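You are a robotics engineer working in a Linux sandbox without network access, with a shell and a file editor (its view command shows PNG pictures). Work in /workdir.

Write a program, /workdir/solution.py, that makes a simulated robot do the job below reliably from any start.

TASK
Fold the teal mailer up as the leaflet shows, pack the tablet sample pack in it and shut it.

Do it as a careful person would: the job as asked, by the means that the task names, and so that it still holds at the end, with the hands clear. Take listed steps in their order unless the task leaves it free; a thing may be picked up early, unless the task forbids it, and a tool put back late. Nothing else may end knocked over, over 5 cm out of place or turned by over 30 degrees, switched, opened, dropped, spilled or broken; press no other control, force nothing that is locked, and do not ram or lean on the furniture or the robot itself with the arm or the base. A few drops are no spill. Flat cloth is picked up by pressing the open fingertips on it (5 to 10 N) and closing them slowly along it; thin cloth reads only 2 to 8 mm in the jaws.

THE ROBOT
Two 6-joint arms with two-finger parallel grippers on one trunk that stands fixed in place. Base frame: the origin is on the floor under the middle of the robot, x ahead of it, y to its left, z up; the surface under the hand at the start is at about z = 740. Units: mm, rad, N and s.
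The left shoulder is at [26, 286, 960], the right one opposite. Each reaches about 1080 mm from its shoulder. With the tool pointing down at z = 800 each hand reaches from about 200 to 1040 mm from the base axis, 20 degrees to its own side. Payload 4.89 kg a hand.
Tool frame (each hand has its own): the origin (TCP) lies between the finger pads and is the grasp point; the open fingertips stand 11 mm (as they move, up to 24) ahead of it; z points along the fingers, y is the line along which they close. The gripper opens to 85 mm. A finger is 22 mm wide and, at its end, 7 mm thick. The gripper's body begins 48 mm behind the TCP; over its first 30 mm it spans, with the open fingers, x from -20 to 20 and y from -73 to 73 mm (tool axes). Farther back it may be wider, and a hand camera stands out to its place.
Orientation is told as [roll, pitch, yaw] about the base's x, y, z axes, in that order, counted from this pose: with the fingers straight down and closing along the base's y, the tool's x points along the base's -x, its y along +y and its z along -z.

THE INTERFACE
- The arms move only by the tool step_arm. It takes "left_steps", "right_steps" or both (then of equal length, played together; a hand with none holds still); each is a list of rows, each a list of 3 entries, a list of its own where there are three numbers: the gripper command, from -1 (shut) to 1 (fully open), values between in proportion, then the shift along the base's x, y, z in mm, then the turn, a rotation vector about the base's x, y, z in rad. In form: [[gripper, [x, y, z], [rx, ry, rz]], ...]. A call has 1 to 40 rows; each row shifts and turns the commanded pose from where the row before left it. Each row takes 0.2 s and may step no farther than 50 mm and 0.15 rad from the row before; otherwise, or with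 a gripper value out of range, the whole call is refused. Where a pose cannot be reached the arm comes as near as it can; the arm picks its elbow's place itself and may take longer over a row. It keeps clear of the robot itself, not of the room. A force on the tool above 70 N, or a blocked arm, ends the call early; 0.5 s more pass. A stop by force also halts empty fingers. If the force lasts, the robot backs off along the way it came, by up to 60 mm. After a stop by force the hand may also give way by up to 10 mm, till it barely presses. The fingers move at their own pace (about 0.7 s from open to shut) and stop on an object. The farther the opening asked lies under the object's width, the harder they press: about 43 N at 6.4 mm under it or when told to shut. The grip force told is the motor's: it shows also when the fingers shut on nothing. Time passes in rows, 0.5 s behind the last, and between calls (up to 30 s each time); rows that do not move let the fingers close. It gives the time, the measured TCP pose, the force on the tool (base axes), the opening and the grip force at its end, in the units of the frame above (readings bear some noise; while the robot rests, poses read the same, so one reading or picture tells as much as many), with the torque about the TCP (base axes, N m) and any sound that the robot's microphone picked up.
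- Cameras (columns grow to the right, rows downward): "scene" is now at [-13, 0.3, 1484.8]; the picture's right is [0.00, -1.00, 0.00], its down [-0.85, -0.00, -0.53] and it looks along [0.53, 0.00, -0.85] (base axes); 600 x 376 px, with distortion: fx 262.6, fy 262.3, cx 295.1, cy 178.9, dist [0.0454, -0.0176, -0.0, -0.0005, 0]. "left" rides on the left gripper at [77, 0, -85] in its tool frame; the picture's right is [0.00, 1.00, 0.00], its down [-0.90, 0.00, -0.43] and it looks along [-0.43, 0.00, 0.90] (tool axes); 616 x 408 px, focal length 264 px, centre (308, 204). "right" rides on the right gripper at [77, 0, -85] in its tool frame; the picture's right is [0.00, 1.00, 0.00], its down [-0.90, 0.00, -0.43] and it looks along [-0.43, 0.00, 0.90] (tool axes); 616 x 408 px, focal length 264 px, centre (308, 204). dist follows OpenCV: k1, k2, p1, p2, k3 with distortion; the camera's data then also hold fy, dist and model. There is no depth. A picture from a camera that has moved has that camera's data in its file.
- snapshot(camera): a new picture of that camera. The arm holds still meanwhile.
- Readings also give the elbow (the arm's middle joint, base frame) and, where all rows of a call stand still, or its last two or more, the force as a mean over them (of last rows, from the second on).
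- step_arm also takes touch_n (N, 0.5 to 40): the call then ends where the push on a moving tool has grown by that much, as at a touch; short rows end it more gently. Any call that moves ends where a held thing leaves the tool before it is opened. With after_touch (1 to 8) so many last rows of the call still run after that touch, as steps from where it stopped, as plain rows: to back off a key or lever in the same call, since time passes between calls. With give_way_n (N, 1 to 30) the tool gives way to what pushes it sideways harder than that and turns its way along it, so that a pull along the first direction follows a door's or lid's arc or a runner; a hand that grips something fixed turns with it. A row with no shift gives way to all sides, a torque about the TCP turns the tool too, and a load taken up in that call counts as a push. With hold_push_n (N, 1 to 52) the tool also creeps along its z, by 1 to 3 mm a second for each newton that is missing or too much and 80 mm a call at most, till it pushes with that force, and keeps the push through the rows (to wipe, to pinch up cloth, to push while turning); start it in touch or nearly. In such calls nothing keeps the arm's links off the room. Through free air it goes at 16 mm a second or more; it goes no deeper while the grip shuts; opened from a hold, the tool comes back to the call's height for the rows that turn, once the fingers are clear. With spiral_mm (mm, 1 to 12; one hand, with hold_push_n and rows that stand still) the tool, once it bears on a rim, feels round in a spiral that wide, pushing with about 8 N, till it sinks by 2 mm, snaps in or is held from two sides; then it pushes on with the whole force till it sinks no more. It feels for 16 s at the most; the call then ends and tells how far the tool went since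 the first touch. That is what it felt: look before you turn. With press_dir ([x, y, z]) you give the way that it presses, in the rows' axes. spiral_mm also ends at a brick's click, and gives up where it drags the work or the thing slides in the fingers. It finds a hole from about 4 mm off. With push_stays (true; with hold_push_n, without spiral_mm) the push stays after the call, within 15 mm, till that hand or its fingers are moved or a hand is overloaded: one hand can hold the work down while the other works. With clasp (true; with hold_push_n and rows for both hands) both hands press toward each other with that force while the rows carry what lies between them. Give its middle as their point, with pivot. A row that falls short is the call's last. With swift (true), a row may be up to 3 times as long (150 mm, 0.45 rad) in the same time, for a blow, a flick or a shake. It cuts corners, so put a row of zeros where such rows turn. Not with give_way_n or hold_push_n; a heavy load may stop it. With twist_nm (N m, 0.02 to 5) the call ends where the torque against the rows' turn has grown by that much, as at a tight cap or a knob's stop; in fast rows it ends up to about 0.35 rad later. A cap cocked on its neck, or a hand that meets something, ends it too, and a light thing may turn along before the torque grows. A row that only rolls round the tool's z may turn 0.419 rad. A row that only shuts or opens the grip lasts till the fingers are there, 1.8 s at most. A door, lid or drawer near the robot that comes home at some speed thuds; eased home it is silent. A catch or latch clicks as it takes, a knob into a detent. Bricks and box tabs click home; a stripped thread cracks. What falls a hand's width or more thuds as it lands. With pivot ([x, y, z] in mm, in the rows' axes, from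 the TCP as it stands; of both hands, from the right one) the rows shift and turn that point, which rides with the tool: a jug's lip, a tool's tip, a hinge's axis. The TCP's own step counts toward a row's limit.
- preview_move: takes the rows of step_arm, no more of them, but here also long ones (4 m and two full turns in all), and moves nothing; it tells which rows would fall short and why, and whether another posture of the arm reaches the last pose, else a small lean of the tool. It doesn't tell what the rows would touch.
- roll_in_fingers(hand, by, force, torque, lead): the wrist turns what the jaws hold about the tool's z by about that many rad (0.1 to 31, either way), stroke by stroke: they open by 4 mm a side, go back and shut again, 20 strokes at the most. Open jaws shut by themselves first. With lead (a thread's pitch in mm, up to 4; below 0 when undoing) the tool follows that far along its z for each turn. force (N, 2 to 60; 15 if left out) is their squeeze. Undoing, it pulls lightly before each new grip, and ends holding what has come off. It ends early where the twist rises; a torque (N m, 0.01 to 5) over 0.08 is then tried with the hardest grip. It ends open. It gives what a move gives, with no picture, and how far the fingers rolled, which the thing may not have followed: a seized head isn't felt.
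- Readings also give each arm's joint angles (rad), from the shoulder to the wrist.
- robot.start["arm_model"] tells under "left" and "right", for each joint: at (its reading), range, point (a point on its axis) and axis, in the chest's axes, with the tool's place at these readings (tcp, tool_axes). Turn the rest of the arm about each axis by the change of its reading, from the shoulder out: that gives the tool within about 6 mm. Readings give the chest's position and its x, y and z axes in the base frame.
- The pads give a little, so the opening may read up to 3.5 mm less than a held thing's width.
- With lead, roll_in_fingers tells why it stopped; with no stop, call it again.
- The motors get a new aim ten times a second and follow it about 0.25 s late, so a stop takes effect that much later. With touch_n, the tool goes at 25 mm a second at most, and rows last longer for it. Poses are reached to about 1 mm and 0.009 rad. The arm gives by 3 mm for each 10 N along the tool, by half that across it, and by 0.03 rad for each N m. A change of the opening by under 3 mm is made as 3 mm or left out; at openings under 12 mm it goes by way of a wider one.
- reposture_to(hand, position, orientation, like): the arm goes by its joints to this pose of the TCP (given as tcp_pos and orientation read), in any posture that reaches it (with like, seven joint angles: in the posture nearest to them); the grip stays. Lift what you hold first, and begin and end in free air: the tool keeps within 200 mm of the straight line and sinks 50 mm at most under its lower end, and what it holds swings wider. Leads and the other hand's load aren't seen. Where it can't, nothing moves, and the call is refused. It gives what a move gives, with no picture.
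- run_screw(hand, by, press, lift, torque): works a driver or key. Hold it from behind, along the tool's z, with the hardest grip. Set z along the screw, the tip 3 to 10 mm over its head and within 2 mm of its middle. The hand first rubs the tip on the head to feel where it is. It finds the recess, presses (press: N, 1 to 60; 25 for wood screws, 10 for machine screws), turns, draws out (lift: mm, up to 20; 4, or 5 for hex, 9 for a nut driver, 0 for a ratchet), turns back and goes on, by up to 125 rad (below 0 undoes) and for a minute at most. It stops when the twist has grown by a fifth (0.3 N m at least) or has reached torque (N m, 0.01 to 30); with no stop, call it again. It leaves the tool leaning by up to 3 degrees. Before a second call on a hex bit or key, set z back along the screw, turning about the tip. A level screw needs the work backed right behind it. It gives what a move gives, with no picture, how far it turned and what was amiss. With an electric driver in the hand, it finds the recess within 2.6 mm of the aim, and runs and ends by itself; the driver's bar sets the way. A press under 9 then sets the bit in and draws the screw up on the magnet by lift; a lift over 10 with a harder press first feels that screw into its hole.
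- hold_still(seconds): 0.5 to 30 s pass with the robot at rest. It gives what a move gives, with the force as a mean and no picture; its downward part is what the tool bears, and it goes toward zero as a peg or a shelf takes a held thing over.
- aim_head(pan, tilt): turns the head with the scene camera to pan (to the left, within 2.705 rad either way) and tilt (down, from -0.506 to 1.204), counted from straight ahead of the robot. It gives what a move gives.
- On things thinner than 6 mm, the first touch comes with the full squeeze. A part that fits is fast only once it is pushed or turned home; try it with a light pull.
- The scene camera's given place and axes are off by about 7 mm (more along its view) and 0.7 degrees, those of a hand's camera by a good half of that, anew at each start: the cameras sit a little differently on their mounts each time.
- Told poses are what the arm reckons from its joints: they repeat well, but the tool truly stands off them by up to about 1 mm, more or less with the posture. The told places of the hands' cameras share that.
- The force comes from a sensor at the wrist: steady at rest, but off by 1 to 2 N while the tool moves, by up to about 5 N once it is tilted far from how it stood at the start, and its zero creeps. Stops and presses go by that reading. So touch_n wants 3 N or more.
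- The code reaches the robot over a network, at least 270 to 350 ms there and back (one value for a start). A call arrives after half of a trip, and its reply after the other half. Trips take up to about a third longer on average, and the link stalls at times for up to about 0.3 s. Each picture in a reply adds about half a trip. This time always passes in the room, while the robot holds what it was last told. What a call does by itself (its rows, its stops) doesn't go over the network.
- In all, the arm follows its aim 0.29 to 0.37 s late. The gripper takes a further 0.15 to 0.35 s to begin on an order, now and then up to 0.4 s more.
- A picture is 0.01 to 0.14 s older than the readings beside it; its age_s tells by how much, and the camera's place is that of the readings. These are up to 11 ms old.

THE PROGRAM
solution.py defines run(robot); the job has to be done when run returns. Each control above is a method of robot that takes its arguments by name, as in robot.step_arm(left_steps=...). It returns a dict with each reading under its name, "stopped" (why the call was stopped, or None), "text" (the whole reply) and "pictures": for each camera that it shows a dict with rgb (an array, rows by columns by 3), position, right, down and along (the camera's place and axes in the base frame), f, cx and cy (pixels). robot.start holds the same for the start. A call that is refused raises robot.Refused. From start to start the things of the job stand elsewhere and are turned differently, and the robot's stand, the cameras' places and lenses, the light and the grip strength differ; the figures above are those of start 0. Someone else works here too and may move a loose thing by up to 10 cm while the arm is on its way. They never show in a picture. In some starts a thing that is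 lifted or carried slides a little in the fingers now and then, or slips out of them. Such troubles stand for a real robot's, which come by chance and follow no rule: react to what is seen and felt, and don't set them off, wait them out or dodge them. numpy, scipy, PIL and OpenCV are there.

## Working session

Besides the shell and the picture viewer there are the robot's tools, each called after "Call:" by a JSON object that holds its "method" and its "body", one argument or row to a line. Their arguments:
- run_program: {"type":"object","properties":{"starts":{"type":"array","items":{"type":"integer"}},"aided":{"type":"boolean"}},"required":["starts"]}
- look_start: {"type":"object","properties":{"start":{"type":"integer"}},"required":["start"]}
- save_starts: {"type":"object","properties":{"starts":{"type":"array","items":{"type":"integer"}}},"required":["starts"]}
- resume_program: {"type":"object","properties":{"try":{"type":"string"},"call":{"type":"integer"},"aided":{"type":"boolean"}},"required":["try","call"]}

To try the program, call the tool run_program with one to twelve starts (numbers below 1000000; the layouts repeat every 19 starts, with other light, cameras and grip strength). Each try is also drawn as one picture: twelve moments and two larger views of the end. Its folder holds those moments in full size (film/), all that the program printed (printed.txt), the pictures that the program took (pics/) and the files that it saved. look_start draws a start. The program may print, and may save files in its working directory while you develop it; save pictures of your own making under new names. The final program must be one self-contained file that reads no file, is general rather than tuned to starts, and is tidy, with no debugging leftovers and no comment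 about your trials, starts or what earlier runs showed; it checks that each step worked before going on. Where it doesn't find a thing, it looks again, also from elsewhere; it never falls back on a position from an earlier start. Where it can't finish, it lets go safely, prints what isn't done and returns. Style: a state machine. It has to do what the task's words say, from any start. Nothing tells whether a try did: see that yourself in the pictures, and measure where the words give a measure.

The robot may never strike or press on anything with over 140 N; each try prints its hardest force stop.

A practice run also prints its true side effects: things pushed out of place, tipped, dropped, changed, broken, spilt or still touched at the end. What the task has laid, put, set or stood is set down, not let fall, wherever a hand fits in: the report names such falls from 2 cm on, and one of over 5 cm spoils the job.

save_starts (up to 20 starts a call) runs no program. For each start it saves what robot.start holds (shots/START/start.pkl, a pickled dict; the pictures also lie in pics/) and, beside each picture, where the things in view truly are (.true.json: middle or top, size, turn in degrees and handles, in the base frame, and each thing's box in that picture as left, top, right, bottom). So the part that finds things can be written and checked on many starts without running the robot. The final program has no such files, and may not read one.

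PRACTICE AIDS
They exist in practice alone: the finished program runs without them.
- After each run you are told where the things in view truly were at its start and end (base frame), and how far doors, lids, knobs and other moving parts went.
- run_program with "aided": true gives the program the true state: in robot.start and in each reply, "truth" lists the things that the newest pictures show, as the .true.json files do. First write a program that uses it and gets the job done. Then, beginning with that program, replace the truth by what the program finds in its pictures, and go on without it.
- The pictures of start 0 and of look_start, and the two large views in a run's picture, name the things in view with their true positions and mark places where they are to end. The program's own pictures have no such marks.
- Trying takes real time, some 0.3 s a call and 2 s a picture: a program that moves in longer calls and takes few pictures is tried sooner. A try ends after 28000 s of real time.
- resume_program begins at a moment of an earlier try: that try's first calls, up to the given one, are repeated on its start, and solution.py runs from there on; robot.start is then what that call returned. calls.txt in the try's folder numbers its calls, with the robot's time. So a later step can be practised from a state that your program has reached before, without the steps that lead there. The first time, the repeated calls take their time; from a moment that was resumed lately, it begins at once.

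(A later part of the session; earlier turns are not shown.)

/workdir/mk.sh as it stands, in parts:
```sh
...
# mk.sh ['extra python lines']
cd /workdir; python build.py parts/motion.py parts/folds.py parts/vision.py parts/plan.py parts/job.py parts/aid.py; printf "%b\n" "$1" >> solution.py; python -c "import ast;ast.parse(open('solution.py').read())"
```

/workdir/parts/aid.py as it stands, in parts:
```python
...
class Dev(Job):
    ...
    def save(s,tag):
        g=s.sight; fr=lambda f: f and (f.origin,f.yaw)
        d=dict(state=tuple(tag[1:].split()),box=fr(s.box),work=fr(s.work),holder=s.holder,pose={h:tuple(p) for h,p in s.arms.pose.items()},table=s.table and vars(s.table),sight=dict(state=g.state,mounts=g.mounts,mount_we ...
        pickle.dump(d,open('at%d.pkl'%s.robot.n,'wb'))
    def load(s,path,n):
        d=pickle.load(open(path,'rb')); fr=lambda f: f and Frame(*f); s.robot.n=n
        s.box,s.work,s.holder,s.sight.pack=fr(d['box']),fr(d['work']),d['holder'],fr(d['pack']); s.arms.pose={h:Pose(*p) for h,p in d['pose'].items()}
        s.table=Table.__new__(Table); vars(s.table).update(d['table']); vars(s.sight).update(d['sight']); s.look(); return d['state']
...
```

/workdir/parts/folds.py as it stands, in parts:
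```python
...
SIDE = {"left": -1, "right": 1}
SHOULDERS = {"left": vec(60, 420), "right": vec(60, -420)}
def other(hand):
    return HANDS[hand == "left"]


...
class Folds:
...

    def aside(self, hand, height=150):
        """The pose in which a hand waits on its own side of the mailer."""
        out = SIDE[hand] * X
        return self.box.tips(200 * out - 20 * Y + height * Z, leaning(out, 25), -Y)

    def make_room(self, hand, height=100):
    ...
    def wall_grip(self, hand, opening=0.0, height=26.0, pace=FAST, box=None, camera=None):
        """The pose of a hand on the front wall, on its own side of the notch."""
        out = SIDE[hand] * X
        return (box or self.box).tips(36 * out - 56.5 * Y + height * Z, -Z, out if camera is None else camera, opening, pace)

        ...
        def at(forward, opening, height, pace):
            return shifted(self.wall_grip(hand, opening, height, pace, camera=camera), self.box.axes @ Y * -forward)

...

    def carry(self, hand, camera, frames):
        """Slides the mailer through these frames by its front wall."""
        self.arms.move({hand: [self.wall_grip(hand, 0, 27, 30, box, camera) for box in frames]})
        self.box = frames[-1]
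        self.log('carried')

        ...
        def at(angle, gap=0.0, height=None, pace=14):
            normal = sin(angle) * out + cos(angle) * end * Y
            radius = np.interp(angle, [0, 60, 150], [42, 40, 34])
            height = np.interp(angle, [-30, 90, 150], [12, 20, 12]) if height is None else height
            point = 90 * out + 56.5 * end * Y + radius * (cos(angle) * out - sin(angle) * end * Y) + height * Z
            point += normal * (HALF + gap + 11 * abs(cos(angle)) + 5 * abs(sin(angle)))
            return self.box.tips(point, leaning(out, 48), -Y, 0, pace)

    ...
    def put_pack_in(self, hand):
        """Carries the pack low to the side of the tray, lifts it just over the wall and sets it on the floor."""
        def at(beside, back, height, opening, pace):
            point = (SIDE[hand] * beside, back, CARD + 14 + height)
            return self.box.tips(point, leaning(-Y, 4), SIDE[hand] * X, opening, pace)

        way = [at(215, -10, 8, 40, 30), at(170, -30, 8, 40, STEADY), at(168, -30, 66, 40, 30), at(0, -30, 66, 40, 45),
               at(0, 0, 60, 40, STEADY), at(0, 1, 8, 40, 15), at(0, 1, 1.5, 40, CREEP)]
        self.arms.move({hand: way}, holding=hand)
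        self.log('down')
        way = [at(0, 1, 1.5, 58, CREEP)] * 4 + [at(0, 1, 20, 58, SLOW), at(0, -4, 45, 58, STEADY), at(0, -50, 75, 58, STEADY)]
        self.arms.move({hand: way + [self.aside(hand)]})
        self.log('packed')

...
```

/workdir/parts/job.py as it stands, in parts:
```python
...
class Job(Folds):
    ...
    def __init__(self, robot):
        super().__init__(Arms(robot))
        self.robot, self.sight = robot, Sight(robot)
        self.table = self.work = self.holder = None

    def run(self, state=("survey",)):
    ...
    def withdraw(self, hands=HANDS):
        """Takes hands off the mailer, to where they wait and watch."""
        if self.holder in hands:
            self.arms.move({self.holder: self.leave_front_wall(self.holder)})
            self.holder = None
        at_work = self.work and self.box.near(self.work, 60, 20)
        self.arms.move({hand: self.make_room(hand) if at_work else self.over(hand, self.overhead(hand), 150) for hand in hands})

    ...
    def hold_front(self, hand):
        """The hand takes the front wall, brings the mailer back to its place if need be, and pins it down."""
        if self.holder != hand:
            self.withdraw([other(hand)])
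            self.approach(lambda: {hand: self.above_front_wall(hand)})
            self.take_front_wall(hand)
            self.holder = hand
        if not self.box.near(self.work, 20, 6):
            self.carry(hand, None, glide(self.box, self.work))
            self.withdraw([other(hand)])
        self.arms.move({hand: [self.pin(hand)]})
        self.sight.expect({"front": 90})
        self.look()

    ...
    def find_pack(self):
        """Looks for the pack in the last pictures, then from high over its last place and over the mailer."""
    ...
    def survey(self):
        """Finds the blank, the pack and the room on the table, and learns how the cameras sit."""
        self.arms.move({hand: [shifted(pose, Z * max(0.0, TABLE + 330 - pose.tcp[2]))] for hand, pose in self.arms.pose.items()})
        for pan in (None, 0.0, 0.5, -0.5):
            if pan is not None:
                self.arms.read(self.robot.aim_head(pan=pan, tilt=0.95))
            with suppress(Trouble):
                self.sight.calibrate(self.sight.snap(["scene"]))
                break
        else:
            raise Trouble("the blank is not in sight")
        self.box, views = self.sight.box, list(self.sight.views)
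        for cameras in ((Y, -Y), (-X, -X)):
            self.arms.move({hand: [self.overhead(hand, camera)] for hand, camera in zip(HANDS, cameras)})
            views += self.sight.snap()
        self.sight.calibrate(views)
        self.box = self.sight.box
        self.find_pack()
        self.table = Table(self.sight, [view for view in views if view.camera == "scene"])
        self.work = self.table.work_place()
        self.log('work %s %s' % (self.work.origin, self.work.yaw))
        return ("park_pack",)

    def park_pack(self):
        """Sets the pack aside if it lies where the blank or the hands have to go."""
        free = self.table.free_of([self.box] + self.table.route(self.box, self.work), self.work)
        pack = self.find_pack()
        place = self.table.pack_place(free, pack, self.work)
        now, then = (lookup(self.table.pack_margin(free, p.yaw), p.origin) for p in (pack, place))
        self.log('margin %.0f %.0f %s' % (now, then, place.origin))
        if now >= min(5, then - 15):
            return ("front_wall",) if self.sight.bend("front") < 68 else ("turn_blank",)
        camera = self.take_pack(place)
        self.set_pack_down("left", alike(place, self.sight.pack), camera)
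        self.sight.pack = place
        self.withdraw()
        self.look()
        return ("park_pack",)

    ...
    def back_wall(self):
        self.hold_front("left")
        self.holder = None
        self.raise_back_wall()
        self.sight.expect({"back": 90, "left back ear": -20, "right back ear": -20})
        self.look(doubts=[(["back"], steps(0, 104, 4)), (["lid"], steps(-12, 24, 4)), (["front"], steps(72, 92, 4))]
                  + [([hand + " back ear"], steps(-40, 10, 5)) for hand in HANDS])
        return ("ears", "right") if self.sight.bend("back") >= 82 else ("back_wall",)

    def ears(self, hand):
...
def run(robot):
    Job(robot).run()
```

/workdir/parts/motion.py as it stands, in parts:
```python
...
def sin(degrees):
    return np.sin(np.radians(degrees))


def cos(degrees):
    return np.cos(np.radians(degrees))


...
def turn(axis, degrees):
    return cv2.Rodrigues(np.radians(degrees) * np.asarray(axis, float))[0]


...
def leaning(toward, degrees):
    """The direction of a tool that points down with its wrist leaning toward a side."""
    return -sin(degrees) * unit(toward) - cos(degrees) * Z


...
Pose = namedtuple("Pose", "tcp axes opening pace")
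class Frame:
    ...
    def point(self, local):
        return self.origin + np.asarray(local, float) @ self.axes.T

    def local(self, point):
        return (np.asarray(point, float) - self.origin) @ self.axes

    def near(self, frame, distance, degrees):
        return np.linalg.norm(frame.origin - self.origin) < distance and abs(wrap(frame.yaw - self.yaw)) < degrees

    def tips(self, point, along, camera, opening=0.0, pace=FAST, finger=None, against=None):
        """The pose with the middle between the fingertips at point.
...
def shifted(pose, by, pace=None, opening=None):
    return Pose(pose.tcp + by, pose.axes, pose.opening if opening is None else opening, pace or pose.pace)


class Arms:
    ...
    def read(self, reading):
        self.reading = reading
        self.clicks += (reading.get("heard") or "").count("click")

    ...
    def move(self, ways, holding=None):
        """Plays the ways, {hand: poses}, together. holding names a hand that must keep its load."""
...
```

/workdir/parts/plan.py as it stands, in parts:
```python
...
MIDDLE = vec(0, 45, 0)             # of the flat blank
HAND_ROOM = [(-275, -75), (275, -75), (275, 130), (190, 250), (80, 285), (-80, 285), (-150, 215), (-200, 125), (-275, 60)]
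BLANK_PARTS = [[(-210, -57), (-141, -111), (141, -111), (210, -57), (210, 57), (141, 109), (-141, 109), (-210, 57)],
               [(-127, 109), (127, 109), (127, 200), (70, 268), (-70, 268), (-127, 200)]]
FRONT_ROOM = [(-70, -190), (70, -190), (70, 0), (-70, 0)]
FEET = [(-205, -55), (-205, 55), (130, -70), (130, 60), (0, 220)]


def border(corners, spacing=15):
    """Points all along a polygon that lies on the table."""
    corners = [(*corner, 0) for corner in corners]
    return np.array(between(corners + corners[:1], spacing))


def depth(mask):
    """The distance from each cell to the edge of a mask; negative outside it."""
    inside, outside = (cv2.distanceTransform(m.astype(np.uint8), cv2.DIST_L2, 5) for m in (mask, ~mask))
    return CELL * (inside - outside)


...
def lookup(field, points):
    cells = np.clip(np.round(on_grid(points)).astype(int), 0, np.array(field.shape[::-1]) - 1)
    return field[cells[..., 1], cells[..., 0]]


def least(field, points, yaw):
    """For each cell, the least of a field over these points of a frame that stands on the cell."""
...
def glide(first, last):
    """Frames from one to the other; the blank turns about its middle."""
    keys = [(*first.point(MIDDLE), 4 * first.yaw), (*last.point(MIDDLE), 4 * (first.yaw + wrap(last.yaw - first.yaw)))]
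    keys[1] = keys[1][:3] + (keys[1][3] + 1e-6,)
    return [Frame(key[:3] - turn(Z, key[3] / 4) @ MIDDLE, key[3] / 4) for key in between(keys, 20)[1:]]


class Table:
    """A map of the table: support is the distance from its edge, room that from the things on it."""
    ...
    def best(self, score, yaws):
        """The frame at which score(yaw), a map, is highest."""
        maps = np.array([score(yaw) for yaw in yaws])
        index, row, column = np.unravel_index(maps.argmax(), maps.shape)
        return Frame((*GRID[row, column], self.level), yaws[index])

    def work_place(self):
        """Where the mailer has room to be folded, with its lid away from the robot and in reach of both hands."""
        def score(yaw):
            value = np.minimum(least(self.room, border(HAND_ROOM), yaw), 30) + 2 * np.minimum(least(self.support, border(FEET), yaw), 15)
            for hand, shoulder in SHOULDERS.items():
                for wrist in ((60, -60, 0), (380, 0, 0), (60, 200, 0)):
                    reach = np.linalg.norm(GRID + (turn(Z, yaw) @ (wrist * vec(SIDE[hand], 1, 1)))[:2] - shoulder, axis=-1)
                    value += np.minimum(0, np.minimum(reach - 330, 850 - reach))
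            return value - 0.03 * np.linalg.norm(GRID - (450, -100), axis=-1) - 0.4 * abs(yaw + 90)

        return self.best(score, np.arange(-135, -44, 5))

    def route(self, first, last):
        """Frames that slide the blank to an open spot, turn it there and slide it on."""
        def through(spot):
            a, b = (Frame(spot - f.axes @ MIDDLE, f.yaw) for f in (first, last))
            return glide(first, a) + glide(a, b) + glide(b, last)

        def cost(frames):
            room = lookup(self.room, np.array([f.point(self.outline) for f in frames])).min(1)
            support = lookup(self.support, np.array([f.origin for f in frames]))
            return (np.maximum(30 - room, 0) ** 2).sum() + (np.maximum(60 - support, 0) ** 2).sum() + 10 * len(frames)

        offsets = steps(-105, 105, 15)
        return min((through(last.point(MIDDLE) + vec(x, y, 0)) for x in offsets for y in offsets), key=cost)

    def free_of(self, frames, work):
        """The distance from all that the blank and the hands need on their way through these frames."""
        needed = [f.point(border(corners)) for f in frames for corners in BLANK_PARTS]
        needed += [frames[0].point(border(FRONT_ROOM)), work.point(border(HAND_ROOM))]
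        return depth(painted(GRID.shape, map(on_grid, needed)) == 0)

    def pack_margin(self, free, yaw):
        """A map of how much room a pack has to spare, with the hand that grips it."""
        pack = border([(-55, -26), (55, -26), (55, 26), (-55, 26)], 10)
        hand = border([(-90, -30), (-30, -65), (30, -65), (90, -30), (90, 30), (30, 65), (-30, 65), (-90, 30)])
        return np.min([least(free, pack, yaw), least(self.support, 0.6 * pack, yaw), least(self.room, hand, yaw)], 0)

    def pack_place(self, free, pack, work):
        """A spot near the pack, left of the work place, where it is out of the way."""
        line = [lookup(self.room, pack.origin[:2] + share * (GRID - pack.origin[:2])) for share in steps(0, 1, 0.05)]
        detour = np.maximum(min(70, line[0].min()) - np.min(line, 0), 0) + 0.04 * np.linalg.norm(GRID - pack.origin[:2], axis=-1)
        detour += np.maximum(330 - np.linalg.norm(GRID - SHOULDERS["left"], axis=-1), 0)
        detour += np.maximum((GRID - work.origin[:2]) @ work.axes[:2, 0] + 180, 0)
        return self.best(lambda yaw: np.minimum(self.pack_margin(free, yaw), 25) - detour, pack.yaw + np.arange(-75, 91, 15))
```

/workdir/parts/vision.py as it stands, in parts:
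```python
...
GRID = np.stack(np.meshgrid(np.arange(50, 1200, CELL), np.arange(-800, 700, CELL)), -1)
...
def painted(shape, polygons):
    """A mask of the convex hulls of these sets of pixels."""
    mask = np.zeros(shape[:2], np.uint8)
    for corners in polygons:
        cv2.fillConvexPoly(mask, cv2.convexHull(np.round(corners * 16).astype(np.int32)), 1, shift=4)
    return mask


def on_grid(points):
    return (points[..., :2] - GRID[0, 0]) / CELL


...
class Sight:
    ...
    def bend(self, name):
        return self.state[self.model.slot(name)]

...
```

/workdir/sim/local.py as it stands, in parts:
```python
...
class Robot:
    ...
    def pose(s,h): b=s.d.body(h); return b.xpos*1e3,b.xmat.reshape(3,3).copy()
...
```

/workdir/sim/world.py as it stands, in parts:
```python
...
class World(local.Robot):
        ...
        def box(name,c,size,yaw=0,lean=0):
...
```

```bash
cd /workdir && sed -n 40,56p sim/local.py | cut -c1-420; sed -n 95,228p sim/local.py | cut -c1-260
```

```text
        return s+'</body>'
    B.append(panel('base'))
    ring=lambda r,z:[(r*np.cos(a),r*np.sin(a),z) for a in np.arange(12)*np.pi/6]
    box=lambda x,y,z:[(a*x,b*y,z) for a in(-1,1) for b in(-1,1)]
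    mesh('gbase',np.array(ring(37.5,-4)+ring(37.5,35)+box(30,40,50)+box(20,38,62)+box(15,20,76))-[0,0,138.5])
    mesh('spring',prism([(-4,4),(4,-4),(41,40),(33,48),(-4,-4),(41,48)],19.5))
    mesh('foll',prism([(-22,2),(-22,12),(-18.5,23),(-16,23),(5,3),(5,-4),(-3,-5),(-18,0)],13.5))
    mesh('coup',prism([(-6,-4),(6,-4),(12,50),(0,53)],9))
    mesh('driv',prism([(-7,-7),(-7,7),(36,2),(36,-10)],11))
    for h,bit in(('left',2),('right',4)):
        G=f'contype="{bit}" conaffinity="{15-bit}" rgba=".25 .25 .28 1" friction=".3"'
        s=f'<body name="{h}" gravcomp="1"><inertial pos="0 0 0" mass="2" diaginertia=".01 .01 .01"/>'
        for i,ax in enumerate(np.eye(3)): s+=f'<joint name="{h}{i}" type="slide" axis="{S(ax,1)}" stiffness="2700" damping="270"/>'
        s+=f'<joint name="{h}b" type="ball" stiffness="33" damping="3.3"/><body gravcomp="1"><geom name="{h} body" type="mesh" mesh="gbase" mass=".01" {G}/>'
        s+=f'<geom name="{h} camera" type="box" pos=".081 0 -.098" euler="0 -.445 0" size=".021 .021 .012" mass=".01" {G}/><geom name="{h} bracket" type="box" pos=".055 0 -.128" size=".035 .015 .008" mass=".01" {G}/></body>'
        for f,e in(('a',0),('b',np.pi)):
            J='armature=".002" damping=".05"'; n=h+f
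class Refused(Exception): pass
class Robot:
    Refused=Refused
    def __init__(s,c=(420,-60),yaw=-90,pack=(420,330,0),mu=.3,stiff=1.,extra=''):
        s.m=mujoco.MjModel.from_xml_string(xml(mu,extra)); s.d=mujoco.MjData(s.m); m,d=s.m,s.d
        s.names=[n for n in PAN if n!='base']; s.j=np.array([m.joint(n).id for n in s.names]); s.qa=m.jnt_qposadr[s.j]
        s.L=np.array([PAN[n][4]/180*stiff for n in s.names]); s.mx=np.zeros(len(s.j)); s.mn=s.mx.copy(); s.creep=s.mx.copy(); s.lock=set()
        qz=lambda a:[np.cos(np.radians(a)/2),0,0,np.sin(np.radians(a)/2)]
        d.joint('base').qpos=[c[0]/1e3,c[1]/1e3,.7414,*qz(yaw)]; d.joint('pack').qpos=[pack[0]/1e3,pack[1]/1e3,.754,*qz(pack[2])]
        s.p={};s.R={};s.g={};s.w={};s.q={}
        for h in('left','right'):
            s.q[h]=np.array(ARM[h]['at']); s.p[h],R,_,_=fk(h,s.q[h]); s.R[h]=R0.copy(); s.g[h]=1; s.w[h]=85.; s.aim(h,s.p[h],R0)
            a=m.joint(h+'0').qposadr[0]; d.qpos[a:a+7]=m.qpos_spring[a:a+7]
        s.frames=[];s.notes={};s.film=0;s.touch={};s.peak=0;s.tag='';s.tick(.1); s.start=s.reply()
    def aim(s,h,p,R):
        a=s.m.joint(h+'0').qposadr[0]; s.m.qpos_spring[a:a+3]=p/1e3; q=np.zeros(4); mujoco.mju_mat2Quat(q,R.ravel()); s.m.qpos_spring[a+3:a+7]=q
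    def pose(s,h): b=s.d.body(h); return b.xpos*1e3,b.xmat.reshape(3,3).copy()
    def force(s,h):
        a=s.m.joint(h+'0').dofadr[0]; return s.d.qfrc_constraint[a:a+3].copy()
    def angles(s): return dict(zip(s.names,np.degrees(s.d.qpos[s.qa])))
    def tick(s,dt):
        m,d=s.m,s.d
        for _ in range(int(round(dt/.01))):
            th=np.degrees(d.qpos[s.qa]); s.mx=np.maximum(s.mx,th); s.mn=np.minimum(s.mn,th)
            big=np.maximum(np.maximum(s.mx,-s.mn),13); rest=.565*(np.maximum(s.mx-13,0)-np.maximum(-s.mn-13,0))
            k=np.interp(big,*ENV)/np.radians(big-.565*(big-13))*s.L
            s.creep+=np.maximum(.66*(th-13)-rest-s.creep,0)*.01/3*(th>13); s.creep=np.minimum(s.creep,np.maximum(.66*(s.mx-13)-rest,0)); rest=rest+s.creep
            for n in('left','right'):
                ii=[s.names.index(f'{n} {w}') for w in('outer wall','wall top','inner wall')]
                if n not in s.lock and th[ii].sum()>255:
                    b=d.body(n+' inner wall'); sg=1 if n=='right' else -1
                    tip=d.body('base').xmat.reshape(3,3).T@(b.xpos+b.xmat.reshape(3,3)@[sg*.0545,0,0]-d.body('base').xpos)*1e3
                    if abs(abs(tip[0])-86)<2 and tip[2]<2: s.lock.add(n); s.heard='click, click'
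                if n in s.lock: k[ii]=5; rest[ii]=90
            i=s.names.index('lid')
            if th[i]>87: k[i]=1; rest[i]=90
            m.jnt_stiffness[s.j]=k; m.qpos_spring[s.qa]=np.radians(rest)
            for h in s.g:
                s.w[h]+=np.clip((s.g[h]+1)*42.5-s.w[h],-1.3,1.3); w=s.w[h]-6*(s.w[h]<.1)
                d.actuator(h).ctrl=np.arcsin(37/57.49)-np.arcsin((w/2-5.7)/57.49)
            mujoco.mj_step(m,d,10)
    def note(s,key,val):
        key=(s.tag,key); s.notes[key]=min(s.notes.get(key,1e9),val)
    def check(s):
        m,d=s.m,s.d
        for h in s.g:
            s.q[h],e=ik(h,s.q[h],s.p[h],s.R[h]); lim=np.array(ARM[h]['range'])
            if e>1: s.note(h+' UNREACHABLE',-e)
            for i in(0,1,3,4,5,6):
                g=np.degrees(min(s.q[h][i]-lim[i,0],lim[i,1]-s.q[h][i]))
                if g<8: s.note(f'{h} joint{i} margin',g)
            if abs(np.sin(s.q[h][5]))<.25: s.note(h+' wrist singular',abs(np.sin(s.q[h][5])))
            for i,(a,b) in enumerate(links(h,s.q[h])):
                k=m.body(f'{h}L{i}').mocapid[0]; d.mocap_pos[k]=(a+b)/2e3; q=np.zeros(4); mujoco.mju_quatZ2Vec(q,b-a); d.mocap_quat[k]=q
        if not hasattr(s,'pairs'):
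            N=[m.geom(i).name for i in range(m.ngeom)]; s.N=N
            hand=lambda h:[i for i,n in enumerate(N) if n.startswith(h) and n not in PAN]
            other=[i for i,n in enumerate(N) if n in PAN or n in('table','pack') or n.startswith('OBS')]
            s.pairs=np.array([(a,b) for a in hand('left') for b in hand('right')]+[(a,b) for h in s.g for a in hand(h) if 'pad' not in N[a] and 'finger' not in N[a] for b in other]+[(a,b) for b in other if N[b].startswith('OBS') for a,n in enumerate(N) if n in
        a,b=s.pairs.T; near=np.linalg.norm(d.geom_xpos[a]-d.geom_xpos[b],axis=1)<m.geom_rbound[a]+m.geom_rbound[b]+.025
        near|=(b==0)&(d.geom_xpos[a,2]-m.geom_rbound[a]<.76)
        for a,b in s.pairs[near]:
            g=mujoco.mj_geomDistance(m,d,a,b,.03,None)*1e3; both=s.N[b].startswith('right') and s.N[b] not in PAN
            if g<(20 if both or 'OBS' in s.N[b] or 'L' in s.N[a] else 8 if 'camera' in s.N[a] else 2.5) and g!=0: s.note('HANDS' if both else f"{re.sub('(left|right)[ab]? ?',lambda k:k.group(1)[0]+' ',s.N[a])} | {s.N[b]}",g)
        if getattr(s,'trace',0): print('     %.1f'%d.time,' '.join('%s=%.0f'%(k,v) for k,v in s.angles().items() if k in s.trace),{k:v for k,v in s.contacts().items() if 'table' not in k and 'base' not in k})
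        if s.film and d.time>=s.film_t: s.film_t+=s.film; s.shot()
    def shot(s,view=None): s.frames.append(s.render(*(view or s.view)))
    def render(s,az,el,dist=650,at=(0,0,60),W=400,H=300,f=620):
        m,d=s.m,s.d; B=d.body('base'); R=B.xmat.reshape(3,3); az=np.radians(az)+np.arctan2(R[1,0],R[0,0]); el=np.radians(el)
        z=-np.array([np.cos(az)*np.cos(el),np.sin(az)*np.cos(el),np.sin(el)]); x=np.cross(z,[0,0,1.]); x/=np.linalg.norm(x); y=np.cross(z,x)
        o=B.xpos+R@at/1e3-z*dist/1e3; u,v=np.meshgrid(np.arange(W)-W/2,np.arange(H)-H/2)
        V=u[...,None]*x+v[...,None]*y+f*z; V/=np.linalg.norm(V,axis=2,keepdims=True)
        g=np.zeros(W*H,np.int32); t=np.zeros(W*H); n=np.zeros(W*H*3)
        mujoco.mj_multiRay(m,d,o,V.ravel(),np.array([1,0,0,0,0,0],"u1"),1,-1,g,t,n,W*H,10)
        n=n.reshape(-1,3); im=(m.geom_rgba[g,2::-1]*(.55+.45*np.abs(n@(np.array([.2,.35,.6])-z*.6))).clip(0,1.1)[:,None]*255).clip(0,255).reshape(H,W,3); g=g.reshape(H,W); im[g<0]=230
        im[1:,1:][(g[1:,1:]!=g[:-1,1:])|(g[1:,1:]!=g[1:,:-1])]*=.5
        im=im.astype('u1'); cv2.putText(im,'%.1f %s'%(d.time,s.tag),(4,14),0,.45,(0,0,200),1); return im
    def record(s,dt,*view): s.film=dt; s.film_t=s.d.time; s.view=view
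    def save(s,name='/workdir/tmp/a.png',cols=4):
        F=s.frames+[s.frames[0]*0]*(-len(s.frames)%cols); cv2.imwrite(name,np.vstack([np.hstack(F[i:i+cols]) for i in range(0,len(F),cols)])); s.frames=[]
    def report(s):
        if s.notes: print('   !','; '.join('%s %.1f'%(k[1],v) for k,v in s.notes.items()))
        s.notes={}
    def contacts(s):
        out={};f=np.zeros(6)
        for i,c in enumerate(s.d.contact):
            mujoco.mj_contactForce(s.m,s.d,i,f); k=s.m.geom(c.geom1).name+'|'+s.m.geom(c.geom2).name; out[k]=out.get(k,0)+f[0]
        return {k:round(float(v),1) for k,v in out.items() if v>.3}
    def step_arm(s,left_steps=None,right_steps=None,touch_n=None,swift=False,**kw):
        rows={h:r for h,r in(('left',left_steps),('right',right_steps)) if r}; stop=None
        n=len(next(iter(rows.values()))); assert 1<=n<=40 and all(len(r)==n for r in rows.values())
        f0={h:s.force(h) for h in rows}
        for i in range(n):
            sub=10
            for h,r in rows.items():
                g,dp,rv=r[i]; assert abs(g)<=1 and np.linalg.norm(dp)<=50.001*(1+2*swift) and np.linalg.norm(rv)<=.15001*(1+2*swift),r[i]; s.g[h]=g
                if touch_n: sub=max(sub,int(np.linalg.norm(dp)/.5))
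            for k in range(sub):
                for h,r in rows.items():
                    s.p[h]=s.p[h]+np.array(r[i][1])/sub; s.R[h]=cv2.Rodrigues(np.array(r[i][2],float)/sub)[0]@s.R[h]; s.aim(h,s.p[h],s.R[h])
                s.tick(.02)
                for h in rows:
                    F=s.force(h); s.peak=max(s.peak,np.linalg.norm(F))
                    if touch_n and np.linalg.norm(rows[h][i][1])>0 and np.linalg.norm(F-f0[h])>touch_n: stop=f'stopped in row {i+1} ({h} hand): touch'
                if stop: break
            s.check()
            if stop:
                for h in s.g: s.p[h],s.R[h]=s.pose(h); s.aim(h,s.p[h],s.R[h])
                break
        s.tick(.7); s.check(); return s.reply(stop)
    def hold_still(s,seconds): s.tick(seconds); s.check(); return s.reply()
    def snapshot(s,camera): return s.reply()
    def reply(s,stop=None):
        d=s.d; r={'t':round(d.time,1),'stopped':stop,'text':'','pictures':{},'arm_model':ARM,'chest position':[0,0,960.],'chest axes':np.eye(3).tolist()}
        if getattr(s,'heard',0): r['heard']=s.heard; s.heard=0
        for h in s.g:
            p,R=s.pose(h); q=d.joint(h+'as').qpos[0]
            r.update({h+'_tcp_pos':p,h+'_orientation':Rot.from_matrix(R@R0.T).as_euler('xyz'),h+'_contact_force':s.force(h),h+'_gripper_width':round(2*(5.7+57.49*np.sin(np.arcsin(37/57.49)-q)),1),h+'_joint angles':s.q[h].tolist()})
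        r['truth']=[{'name':'teal mailer '+n,'now':round(float(a),1)} for n,a in s.angles().items()]
        for n,b in(('teal mailer','base'),('tablet sample pack','pack')):
            R=d.body(b).xmat.reshape(3,3); r['truth'].append({'name':n,'centre':np.round(d.body(b).xpos*1e3,1).tolist(),'yaw':round(float(np.degrees(np.arctan2(R[1,0],R[0,0]))),1),'tilt':round(float(np.degrees(np.arccos(min(1,R[2,2])))),1)})
        return r
    def preset(s,ang):
        """Puts creases at rest at these angles, as after a fold and a long hold."""
        for n,a in ang.items():
            i=s.names.index(n); s.mx[i]=a/.65+13; s.creep[i]=a-.565*a/.65; s.d.qpos[s.qa[i]]=np.radians(a)
        s.tick(.3); s.start=s.reply()
if __name__=='__main__':
    import time; r=Robot(); t=time.time()
    r.step_arm(left_steps=[[-1,[-20,0,-15],[0,0,0]]]*10,right_steps=[[1,[-15,30,-15],[0,0,.1]]]*10); print(time.time()-t,r.reply()['left_gripper_width']); t=time.time()
    for v in((-90,20,900),(0,10,900),(-120,40,1300)): r.shot(v)
    print(time.time()-t); r.save(cols=3); r.report()
    for h in r.g: print(h,r.pose(h)[0],r.d.geom(h+'a pad').xpos*1e3)
```

```bash
cd /workdir && cat > sim/swept.py <<'EOF'
from world import *
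class W(World):
    pts={}; job=None
    def check(s):
        super().check(); j=s.job
        if not j or not j.work: return
        m,d=s.m,s.d
        for i,n in enumerate(s.N):
            if not(n.startswith(('left','right')) or n in local.PAN): continue
            if m.geom_type[i]==7:
                k=m.geom_dataid[i]; v=m.mesh_vert[m.mesh_vertadr[k]:][:m.mesh_vertnum[k]]
            elif m.geom_type[i] in(3,5):
                r,l=m.geom_size[i,:2]; v=np.array([(r*np.cos(a),r*np.sin(a),z) for a in np.arange(12)*np.pi/6 for z in np.linspace(-l,l,3)])
            else: v=m.geom_aabb[i,:3]+m.geom_aabb[i,3:]*np.array([(x,y,z) for x in(-1,1) for y in(-1,1) for z in(-1,1)])
            P=j.box.local((d.geom_xpos[i]+v@d.geom_xmat[i].reshape(3,3).T)*1e3); s.pts.setdefault(j.stage,[]).append(P[P[:,2]<290].astype('f4'))
class D(Dev):
    stage=''
    def log(s,tag):
        if tag[0]=='=': s.stage=tag[1:]
        super().log(tag)
r=W(int(sys.argv[1])); j=D(r); r.job=j; j.run()
pickle.dump({k:np.unique(np.round(np.vstack(v)/3)*3,axis=0) for k,v in r.pts.items()},open('/workdir/tmp/swept.pkl','wb'))
EOF
cat > sim/swept2.py <<'EOF'
import pickle,cv2,numpy as np
S=pickle.load(open('/workdir/tmp/swept.pkl','rb'))
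def hull(P): return cv2.approxPolyDP(cv2.convexHull(P[:,:2].astype('f4')),8,True)[:,0].astype(int).tolist()
for k,P in S.items():
    if k in('survey','park_pack','turn_blank'): continue
    print(k)
    for z in(40,110,275):
        Q=P[P[:,2]<z].copy()
        if z>200: Q[:,1]-=.27*Q[:,2]; Q=Q[Q[:,1]>100]
        if len(Q): print('  ',z,str(hull(Q)).replace(' ',''))
EOF
cd sim; OMP_NUM_THREADS=1 python swept.py 7 > /dev/null; python swept2.py
```

```text
front_wall
   40 [[207,51],[126,198],[72,264],[-57,270],[-126,201],[-207,51],[-207,-51],[-36,-162],[-18,-162],[117,-108],[207,-51]]
   110 [[207,51],[126,198],[72,264],[-57,270],[-126,201],[-207,51],[-207,-51],[-123,-171],[-18,-207],[207,-51]]
   275 [[126,198],[57,270],[-57,270],[-126,201],[-117,107],[117,101]]
back_wall
   40 [[198,255],[-75,264],[-132,201],[-213,51],[-213,-51],[-51,-81],[207,-51]]
   110 [[261,234],[231,258],[177,276],[-12,285],[-75,264],[-306,21],[-306,-21],[-153,-102],[-63,-135],[66,-129],[207,-51]]
   275 [[411,100],[327,220],[231,292],[165,312],[-12,319],[-132,197],[-132,100]]
ears right
   40 [[258,39],[228,111],[180,114],[-204,54],[-207,-51],[-48,-93],[243,-102],[258,-39]]
   110 [[279,81],[252,129],[225,135],[-204,54],[-207,-51],[-51,-117],[243,-195],[288,-27]]
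   275 [[267,100],[228,112],[108,103]]
ears left
   40 [[207,51],[-114,111],[-228,111],[-258,39],[-258,-39],[-243,-102],[48,-93],[207,-51]]
   110 [[207,51],[-225,135],[-252,129],[-279,81],[-288,-27],[-243,-195],[51,-117],[207,-51]]
   275 [[-108,103],[-228,112],[-267,100]]
straighten
   40 [[207,-51],[207,51],[-177,120],[-291,123],[-294,102],[-207,-51],[24,-66]]
   110 [[207,-51],[207,51],[-180,156],[-360,156],[-366,135],[-318,18],[-207,-51],[24,-111]]
   275 [[-108,101],[-180,130],[-303,150],[-423,148],[-444,106]]
side left
   40 [[213,54],[-84,63],[-207,51],[-339,12],[-339,-12],[-147,-57],[51,-66],[210,-51]]
   110 [[213,54],[-126,60],[-369,33],[-396,21],[-405,0],[-363,-90],[-339,-105],[54,-111],[213,-48]]
side right
   40 [[339,12],[207,51],[84,63],[-99,60],[-99,-57],[-48,-93],[204,-54],[339,-12]]
   110 [[405,0],[396,21],[369,33],[126,60],[-138,57],[-123,-33],[-48,-117],[339,-105],[363,-90]]
pack
   40 [[96,-60],[96,57],[-270,222],[-285,204],[-228,-27],[-204,-54],[-45,-84]]
   110 [[129,-48],[141,-18],[126,66],[-285,240],[-303,225],[-327,129],[-219,-72],[-183,-90],[-24,-114]]
   275 [[-189,100],[-195,140],[-285,222],[-303,204],[-309,102]]
wing left
   40 [[96,57],[-93,60],[-96,-57],[48,-93],[96,-57]]
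   110 [[129,72],[-153,105],[-231,102],[-243,9],[21,-117],[48,-117],[123,-27]]
wing right
   40 [[96,57],[-93,60],[-96,-60],[-48,-93],[48,-81],[93,-60]]
   110 [[231,99],[153,105],[-93,63],[-123,-27],[-48,-117],[48,-111],[243,9]]
tuck
   40 [[96,57],[-96,57],[-96,-60],[-48,-81],[90,-60]]
   110 [[138,-27],[129,12],[90,63],[-96,57],[-96,-60],[-48,-111],[129,-48]]
shut
   40 [[93,57],[-96,57],[-96,-57],[93,-57]]
   110 [[129,-48],[129,12],[90,60],[-96,57],[-96,-57],[-12,-150],[12,-150]]
```

```bash
cd /workdir && python - <<'EOF'
p='parts/plan.py'; s=open(p).read()
a=s.index('HAND_ROOM = '); b=s.index('\n\ndef border')
s=s[:a]+'''BLANK_PARTS = [[(-210, -57), (-141, -111), (141, -111), (210, -57), (210, 57), (141, 109), (-141, 109), (-210, 57)],
               [(-127, 109), (127, 109), (127, 200), (70, 268), (-70, 268), (-127, 200)]]
FRONT_ROOM = [(-100, -180), (100, -180), (100, 0), (-100, 0)]

# What a stage of the work needs, in the mailer's frame: the outline of all that moves, that of what moves as low
# as the pack, the points that must lie on the table, those of the right wrist, and the best place for it.
Needs = namedtuple("Needs", "room low feet wrists ideal")
BACK_NEEDS = Needs([(-306, -21), (-153, -102), (66, -115), (207, -51), (290, 100), (290, 220), (231, 292), (165, 315),
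                    (-12, 320), (-75, 264), (-306, 21)],
                   [(-213, -51), (-51, -81), (207, -51), (198, 255), (-75, 264), (-132, 201), (-213, 51)],
                   [(-205, -55), (-205, 55), (130, -55), (130, 60), (0, 220)], [(230, 0), (36, -56), (0, 330)], (420, -90))
SIDE_NEEDS = Needs([(-405, 0), (-363, -90), (-243, -195), (243, -195), (363, -90), (405, 0), (369, 33), (252, 129),
                    (-180, 156), (-366, 156)],
                   [(-339, -12), (-243, -102), (243, -102), (339, 0), (228, 111), (-294, 123), (-339, 12)],
                   [(-130, -55), (-130, 55), (130, -55), (130, 55)], [(310, -70), (380, 0), (36, -56), (60, 200)], (460, -60))
'''+s[b:]
a=s.index('    def work_place(self):'); b=s.index('    def route(self')
s=s[:a]+'''    def work_place(self, needs):
        """Where the mailer has room for a stage, with its lid away from the robot and in reach of both hands."""
        def score(yaw):
            value = np.minimum(least(self.room, border(needs.room), yaw), 30)
            value += 2 * np.minimum(least(self.support, border(needs.feet), yaw), 15)
            for hand, shoulder in SHOULDERS.items():
                for u, v in needs.wrists:
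                    reach = np.linalg.norm(GRID + (turn(Z, yaw) @ (u * SIDE[hand], v, 0))[:2] - shoulder, axis=-1)
                    value += np.minimum(0, np.minimum(reach - 310, 880 - reach))
            return value - 0.03 * np.linalg.norm(GRID - needs.ideal, axis=-1) - 0.4 * abs(yaw + 90)

        return self.best(score, np.arange(-135, -44, 5))

'''+s[b:]
a=s.index('    def free_of(self'); b=s.index('    def pack_margin')
s=s[:a]+'''    def free_of(self, box, back_place, side_place):
        """The distance from all that the blank and the hands need on their way through the work."""
        needed = [f.point(border(corners)) for f in [box] + self.route(box, back_place) for corners in BLANK_PARTS]
        needed += [f.point(border(BLANK_PARTS[0])) for f in glide(back_place, side_place)]
        needed += [box.point(border(FRONT_ROOM)), back_place.point(border(BACK_NEEDS.low)), side_place.point(border(SIDE_NEEDS.low))]
        return depth(painted(GRID.shape, map(on_grid, needed)) == 0)

'''+s[b:]
open(p,'w').write(s)

p='parts/job.py'; s=open(p).read()
s=s.replace('self.table = self.work = self.holder = None','self.table = self.places = self.work = self.holder = None')
s=s.replace('''        self.work = self.table.work_place()
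        self.log('work %s %s' % (self.work.origin, self.work.yaw))
''','''        self.places = [self.table.work_place(needs) for needs in (BACK_NEEDS, SIDE_NEEDS)]
        self.work = self.places[0]
        self.log('work %s' % [(p.origin.round().tolist(), float(p.yaw)) for p in self.places])
''')
s=s.replace('''        free = self.table.free_of([self.box] + self.table.route(self.box, self.work), self.work)
        pack = self.find_pack()
        place = self.table.pack_place(free, pack, self.work)
''','''        free = self.table.free_of(self.box, *self.places)
        pack = self.find_pack()
        place = self.table.pack_place(free, pack, self.places[1])
''')
s=s.replace('''        return ("ears", "right") if self.sight.bend("back") >= 82 else ("back_wall",)
''','''        if self.sight.bend("back") < 82:
            return ("back_wall",)
        self.work = self.places[1]
        return ("ears", "right")
''')
s=s.replace('''            self.carry(hand, None, glide(self.box, self.work))
            self.withdraw([other(hand)])
''','''            self.carry(hand, None, glide(self.box, self.work), escort=other(hand))
''')
s=s.replace('''        at_work = self.work and self.box.near(self.work, 60, 20)
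''','''        at_work = self.work and self.box.near(self.work, 250, 30) and self.sight.bend("front") > 60
''')
open(p,'w').write(s)

p='parts/folds.py'; s=open(p).read()
s=s.replace('''    def aside(self, hand, height=150):
        """The pose in which a hand waits on its own side of the mailer."""
        out = SIDE[hand] * X
        return self.box.tips(200 * out - 20 * Y + height * Z, leaning(out, 25), -Y)
''','''    def aside(self, hand, box=None):
        """The pose in which a hand waits on its own side of the mailer."""
        out = SIDE[hand] * X
        return (box or self.box).tips(200 * out - 20 * Y + 150 * Z, leaning(out, 25), -Y)
''')
s=s.replace('''    def carry(self, hand, camera, frames):
        """Slides the mailer through these frames by its front wall."""
        self.arms.move({hand: [self.wall_grip(hand, 0, 27, 30, box, camera) for box in frames]})
''','''    def carry(self, hand, camera, frames, escort=None):
        """Slides the mailer through these frames by its front wall; the escort hand keeps beside it."""
        ways = {hand: [self.wall_grip(hand, 0, 27, 30, box, camera) for box in frames]}
        if escort:
            ways[escort] = [self.aside(escort, box) for box in frames]
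        self.arms.move(ways)
''')
s=s.replace('''        way = [at(215, -10, 8, 40, 30), at(170''','''        u, v, _ = self.box.local(self.arms.pose[hand].tcp)
        way = [shifted(self.arms.pose[hand], self.box.axes @ X * SIDE[hand] * max(0.0, 215 - SIDE[hand] * u), 30)]
        way += [at(215, -10, 8, 40, 30), at(170''')
s=s.replace('''        u, v, _ = self.box.local(self.arms.pose[hand].tcp)
        way = [shifted(self.arms.pose[hand], self.box.axes @ X * SIDE[hand] * max(0.0, 215 - SIDE[hand] * u), 30)]
''','''        pose, out = self.arms.pose[hand], self.box.axes @ X * SIDE[hand]
        way = [shifted(pose, out * max(0.0, 215 - (pose.tcp - self.box.origin) @ out), 30)]
''')
s=s.replace('''at(0, -30, 66, 40, 45),
               at(0, 0''','''at(0, -30, 66, 40, 45),
                at(0, 0''')
open(p,'w').write(s)
p='parts/aid.py'; s=open(p).read()
s=s.replace("work=fr(s.work),","work=fr(s.work),places=s.places and [fr(p) for p in s.places],").replace("s.arms.pose={h:Pose(*p)","s.places=[fr(p) for p in d['places']]; s.arms.pose={h:Pose(*p)")
open(p,'w').write(s)
EOF
cat sim/p1.py
```

```text
from vdev import *
from plan import *
import json
ims=[]
for s in eval(sys.argv[1]):
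    S=Sight(None); t0=time.time()
    p=pickle.load(open(f'/workdir/shots/{s}/start.pkl','rb'))['pictures']['scene']; v=View('scene',p,S.mounts[0])
    T={t['name']:t for t in json.load(open(f'/workdir/shots/{s}/pics/000_scene.true.json'))['things']}; m=T['teal mailer']; k=T['tablet sample pack']
    S.calibrate([v]); t1=time.time(); S.pack=S.find_pack(v,740); t2=time.time()
    tb=Table(S,[v]); w=tb.work_place(); r=tb.route(S.box,w); free=tb.free_of([S.box]+r,w); now=lookup(tb.pack_margin(free,S.pack.yaw),S.pack.origin); pp=tb.pack_place(free,S.pack,w)
    print(s,(S.state[:2]-m['centre'][:2]).round(),round(wrap(S.state[3]-m['yaw'])),'pack',(S.pack.origin[:2]-k['centre'][:2]).round(),round(wrap(2*(S.pack.yaw-k['yaw']))/2),round(S.score,2),'| work',w.origin[:2],w.yaw,'room',lookup(tb.room,w.point(border(HAND_ROOM))).min().round(),'supp',lookup(tb.support,w.point(border(FEET))).min().round(),'route',len(r),min(lookup(tb.room,f.point(tb.outline)).min() for f in r).round(),'pack',now.round(),'->',lookup(tb.pack_margin(free,pp.yaw),pp.origin).round(),'t %.1f %.1f %.1f'%(t1-t0,t2-t1,time.time()-t2))
    im=v.from_above(740)[...,::-1].astype('u1').copy(); im[tb.room<=0]=im[tb.room<=0]*.5+[0,0,127]; im[abs(tb.support)<=5]=0; im[abs(free)<=5]=(255,255,255)
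    cv2.polylines(im,[on_grid(w.point(border(HAND_ROOM))).astype('i4')],1,(255,0,0)); cv2.polylines(im,[on_grid(w.point(border(c))).astype('i4') for c in BLANK_PARTS],1,(0,255,255))
    cv2.polylines(im,[cv2.convexHull(on_grid(pack_corners(pp)).astype('i4'))],1,(255,0,255) if now<5 else (128,128,128))
    im=np.ascontiguousarray(im.transpose(1,0,2)[::-1,::-1][25:,30:-15]); im=cv2.resize(im,None,fx=1.5,fy=1.5); cv2.putText(im,str(s),(5,20),0,.7,(0,255,0),2); ims.append(im)
mosaic(ims,5)
```

```bash
cd /workdir/sim && python - <<'EOF'
s=open('p1.py').read()
a=s.index('    tb=Table'); b=s.index('    im=v.from_above')
s=s[:a]+'''    tb=Table(S,[v]); NE=(BACK_NEEDS,SIDE_NEEDS); W=[tb.work_place(n) for n in NE]; w=W[0]; r=tb.route(S.box,w); free=tb.free_of(S.box,*W); now=lookup(tb.pack_margin(free,S.pack.yaw),S.pack.origin); pp=tb.pack_place(free,S.pack,W[1])
    print(s,*['| %s %d room %d supp %d'%(w.origin[:2].astype(int),w.yaw,lookup(tb.room,w.point(border(n.room))).min(),lookup(tb.support,w.point(border(n.feet))).min()) for w,n in zip(W,NE)],'route',len(r),min(lookup(tb.room,f.point(tb.outline)).min() for f in r).round(),'pack',now.round(),'->',lookup(tb.pack_margin(free,pp.yaw),pp.origin).round())
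'''+s[b:]
s=s.replace("[on_grid(w.point(border(HAND_ROOM))).astype('i4')]","[on_grid(w.point(border(n.room))).astype('i4') for w,n in zip(W,NE)]")
open('p1.py','w').write(s)
EOF
python p1.py "range(19)"
```

```text
0 | [380 -90] -90 room 30 supp 30 | [460 -60] -90 room 45 supp 110 route 11 33.0 pack -117.0 -> 25.0
1 | [360 -85] -90 room 30 supp 60 | [460  30] -90 room 30 supp 130 route 23 30.0 pack -53.0 -> 25.0
2 | [355 -90] -90 room 30 supp 60 | [460 -55] -90 room 30 supp 130 route 21 35.0 pack -128.0 -> 20.0
3 | [520 130] -130 room -20 supp 15 | [560  65] -75 room 31 supp 15 route 29 28.0 pack -142.0 -> -19.0
4 | [315 -10] -90 room 25 supp 50 | [460 -10] -90 room 30 supp 130 route 32 18.0 pack -95.0 -> 25.0
5 | [395 -90] -90 room 30 supp 38 | [460 -60] -90 room 54 supp 105 route 34 30.0 pack -111.0 -> 25.0
6 | [ 370 -100] -90 room 30 supp 20 | [460 -60] -90 room 52 supp 110 route 16 25.0 pack -70.0 -> 25.0
7 | [420 -90] -90 room 50 supp 15 | [470 -40] -90 room 30 supp 65 route 9 100.0 pack -40.0 -> 25.0
8 | [375 -90] -90 room 30 supp 75 | [460 -45] -90 room 30 supp 120 route 28 40.0 pack -99.0 -> 25.0
9 | [325 -30] -90 room 31 supp 20 | [430  30] -90 room 31 supp 125 route 10 27.0 pack -120.0 -> 25.0
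10 | [405 -90] -90 room 30 supp 45 | [460 -60] -90 room 59 supp 100 route 10 77.0 pack -117.0 -> 25.0
11 | [420 -15] -90 room 30 supp 65 | [445  45] -90 room 32 supp 90 route 12 35.0 pack -115.0 -> 25.0
12 | [420 -10] -90 room 30 supp 15 | [495  55] -90 room 31 supp 90 route 24 55.0 pack 28.0 -> 29.0
13 | [360 -90] -90 room 30 supp 60 | [460 -60] -90 room 30 supp 125 route 19 30.0 pack -100.0 -> 25.0
14 | [325 -25] -90 room 30 supp 60 | [460 -15] -90 room 30 supp 125 route 24 20.0 pack -132.0 -> 25.0
15 | [410 -90] -90 room 30 supp 55 | [460 -60] -90 room 59 supp 105 route 26 45.0 pack -128.0 -> 25.0
16 | [375 -90] -90 room 30 supp 75 | [430 -25] -90 room 31 supp 130 route 18 30.0 pack -124.0 -> 25.0
17 | [320 -20] -90 room 30 supp 65 | [460   0] -90 room 30 supp 130 route 30 10.0 pack -117.0 -> 25.0
18 | [405 -90] -90 room 30 supp 60 | [460 -60] -90 room 45 supp 115 route 11 75.0 pack -75.0 -> 25.0
```

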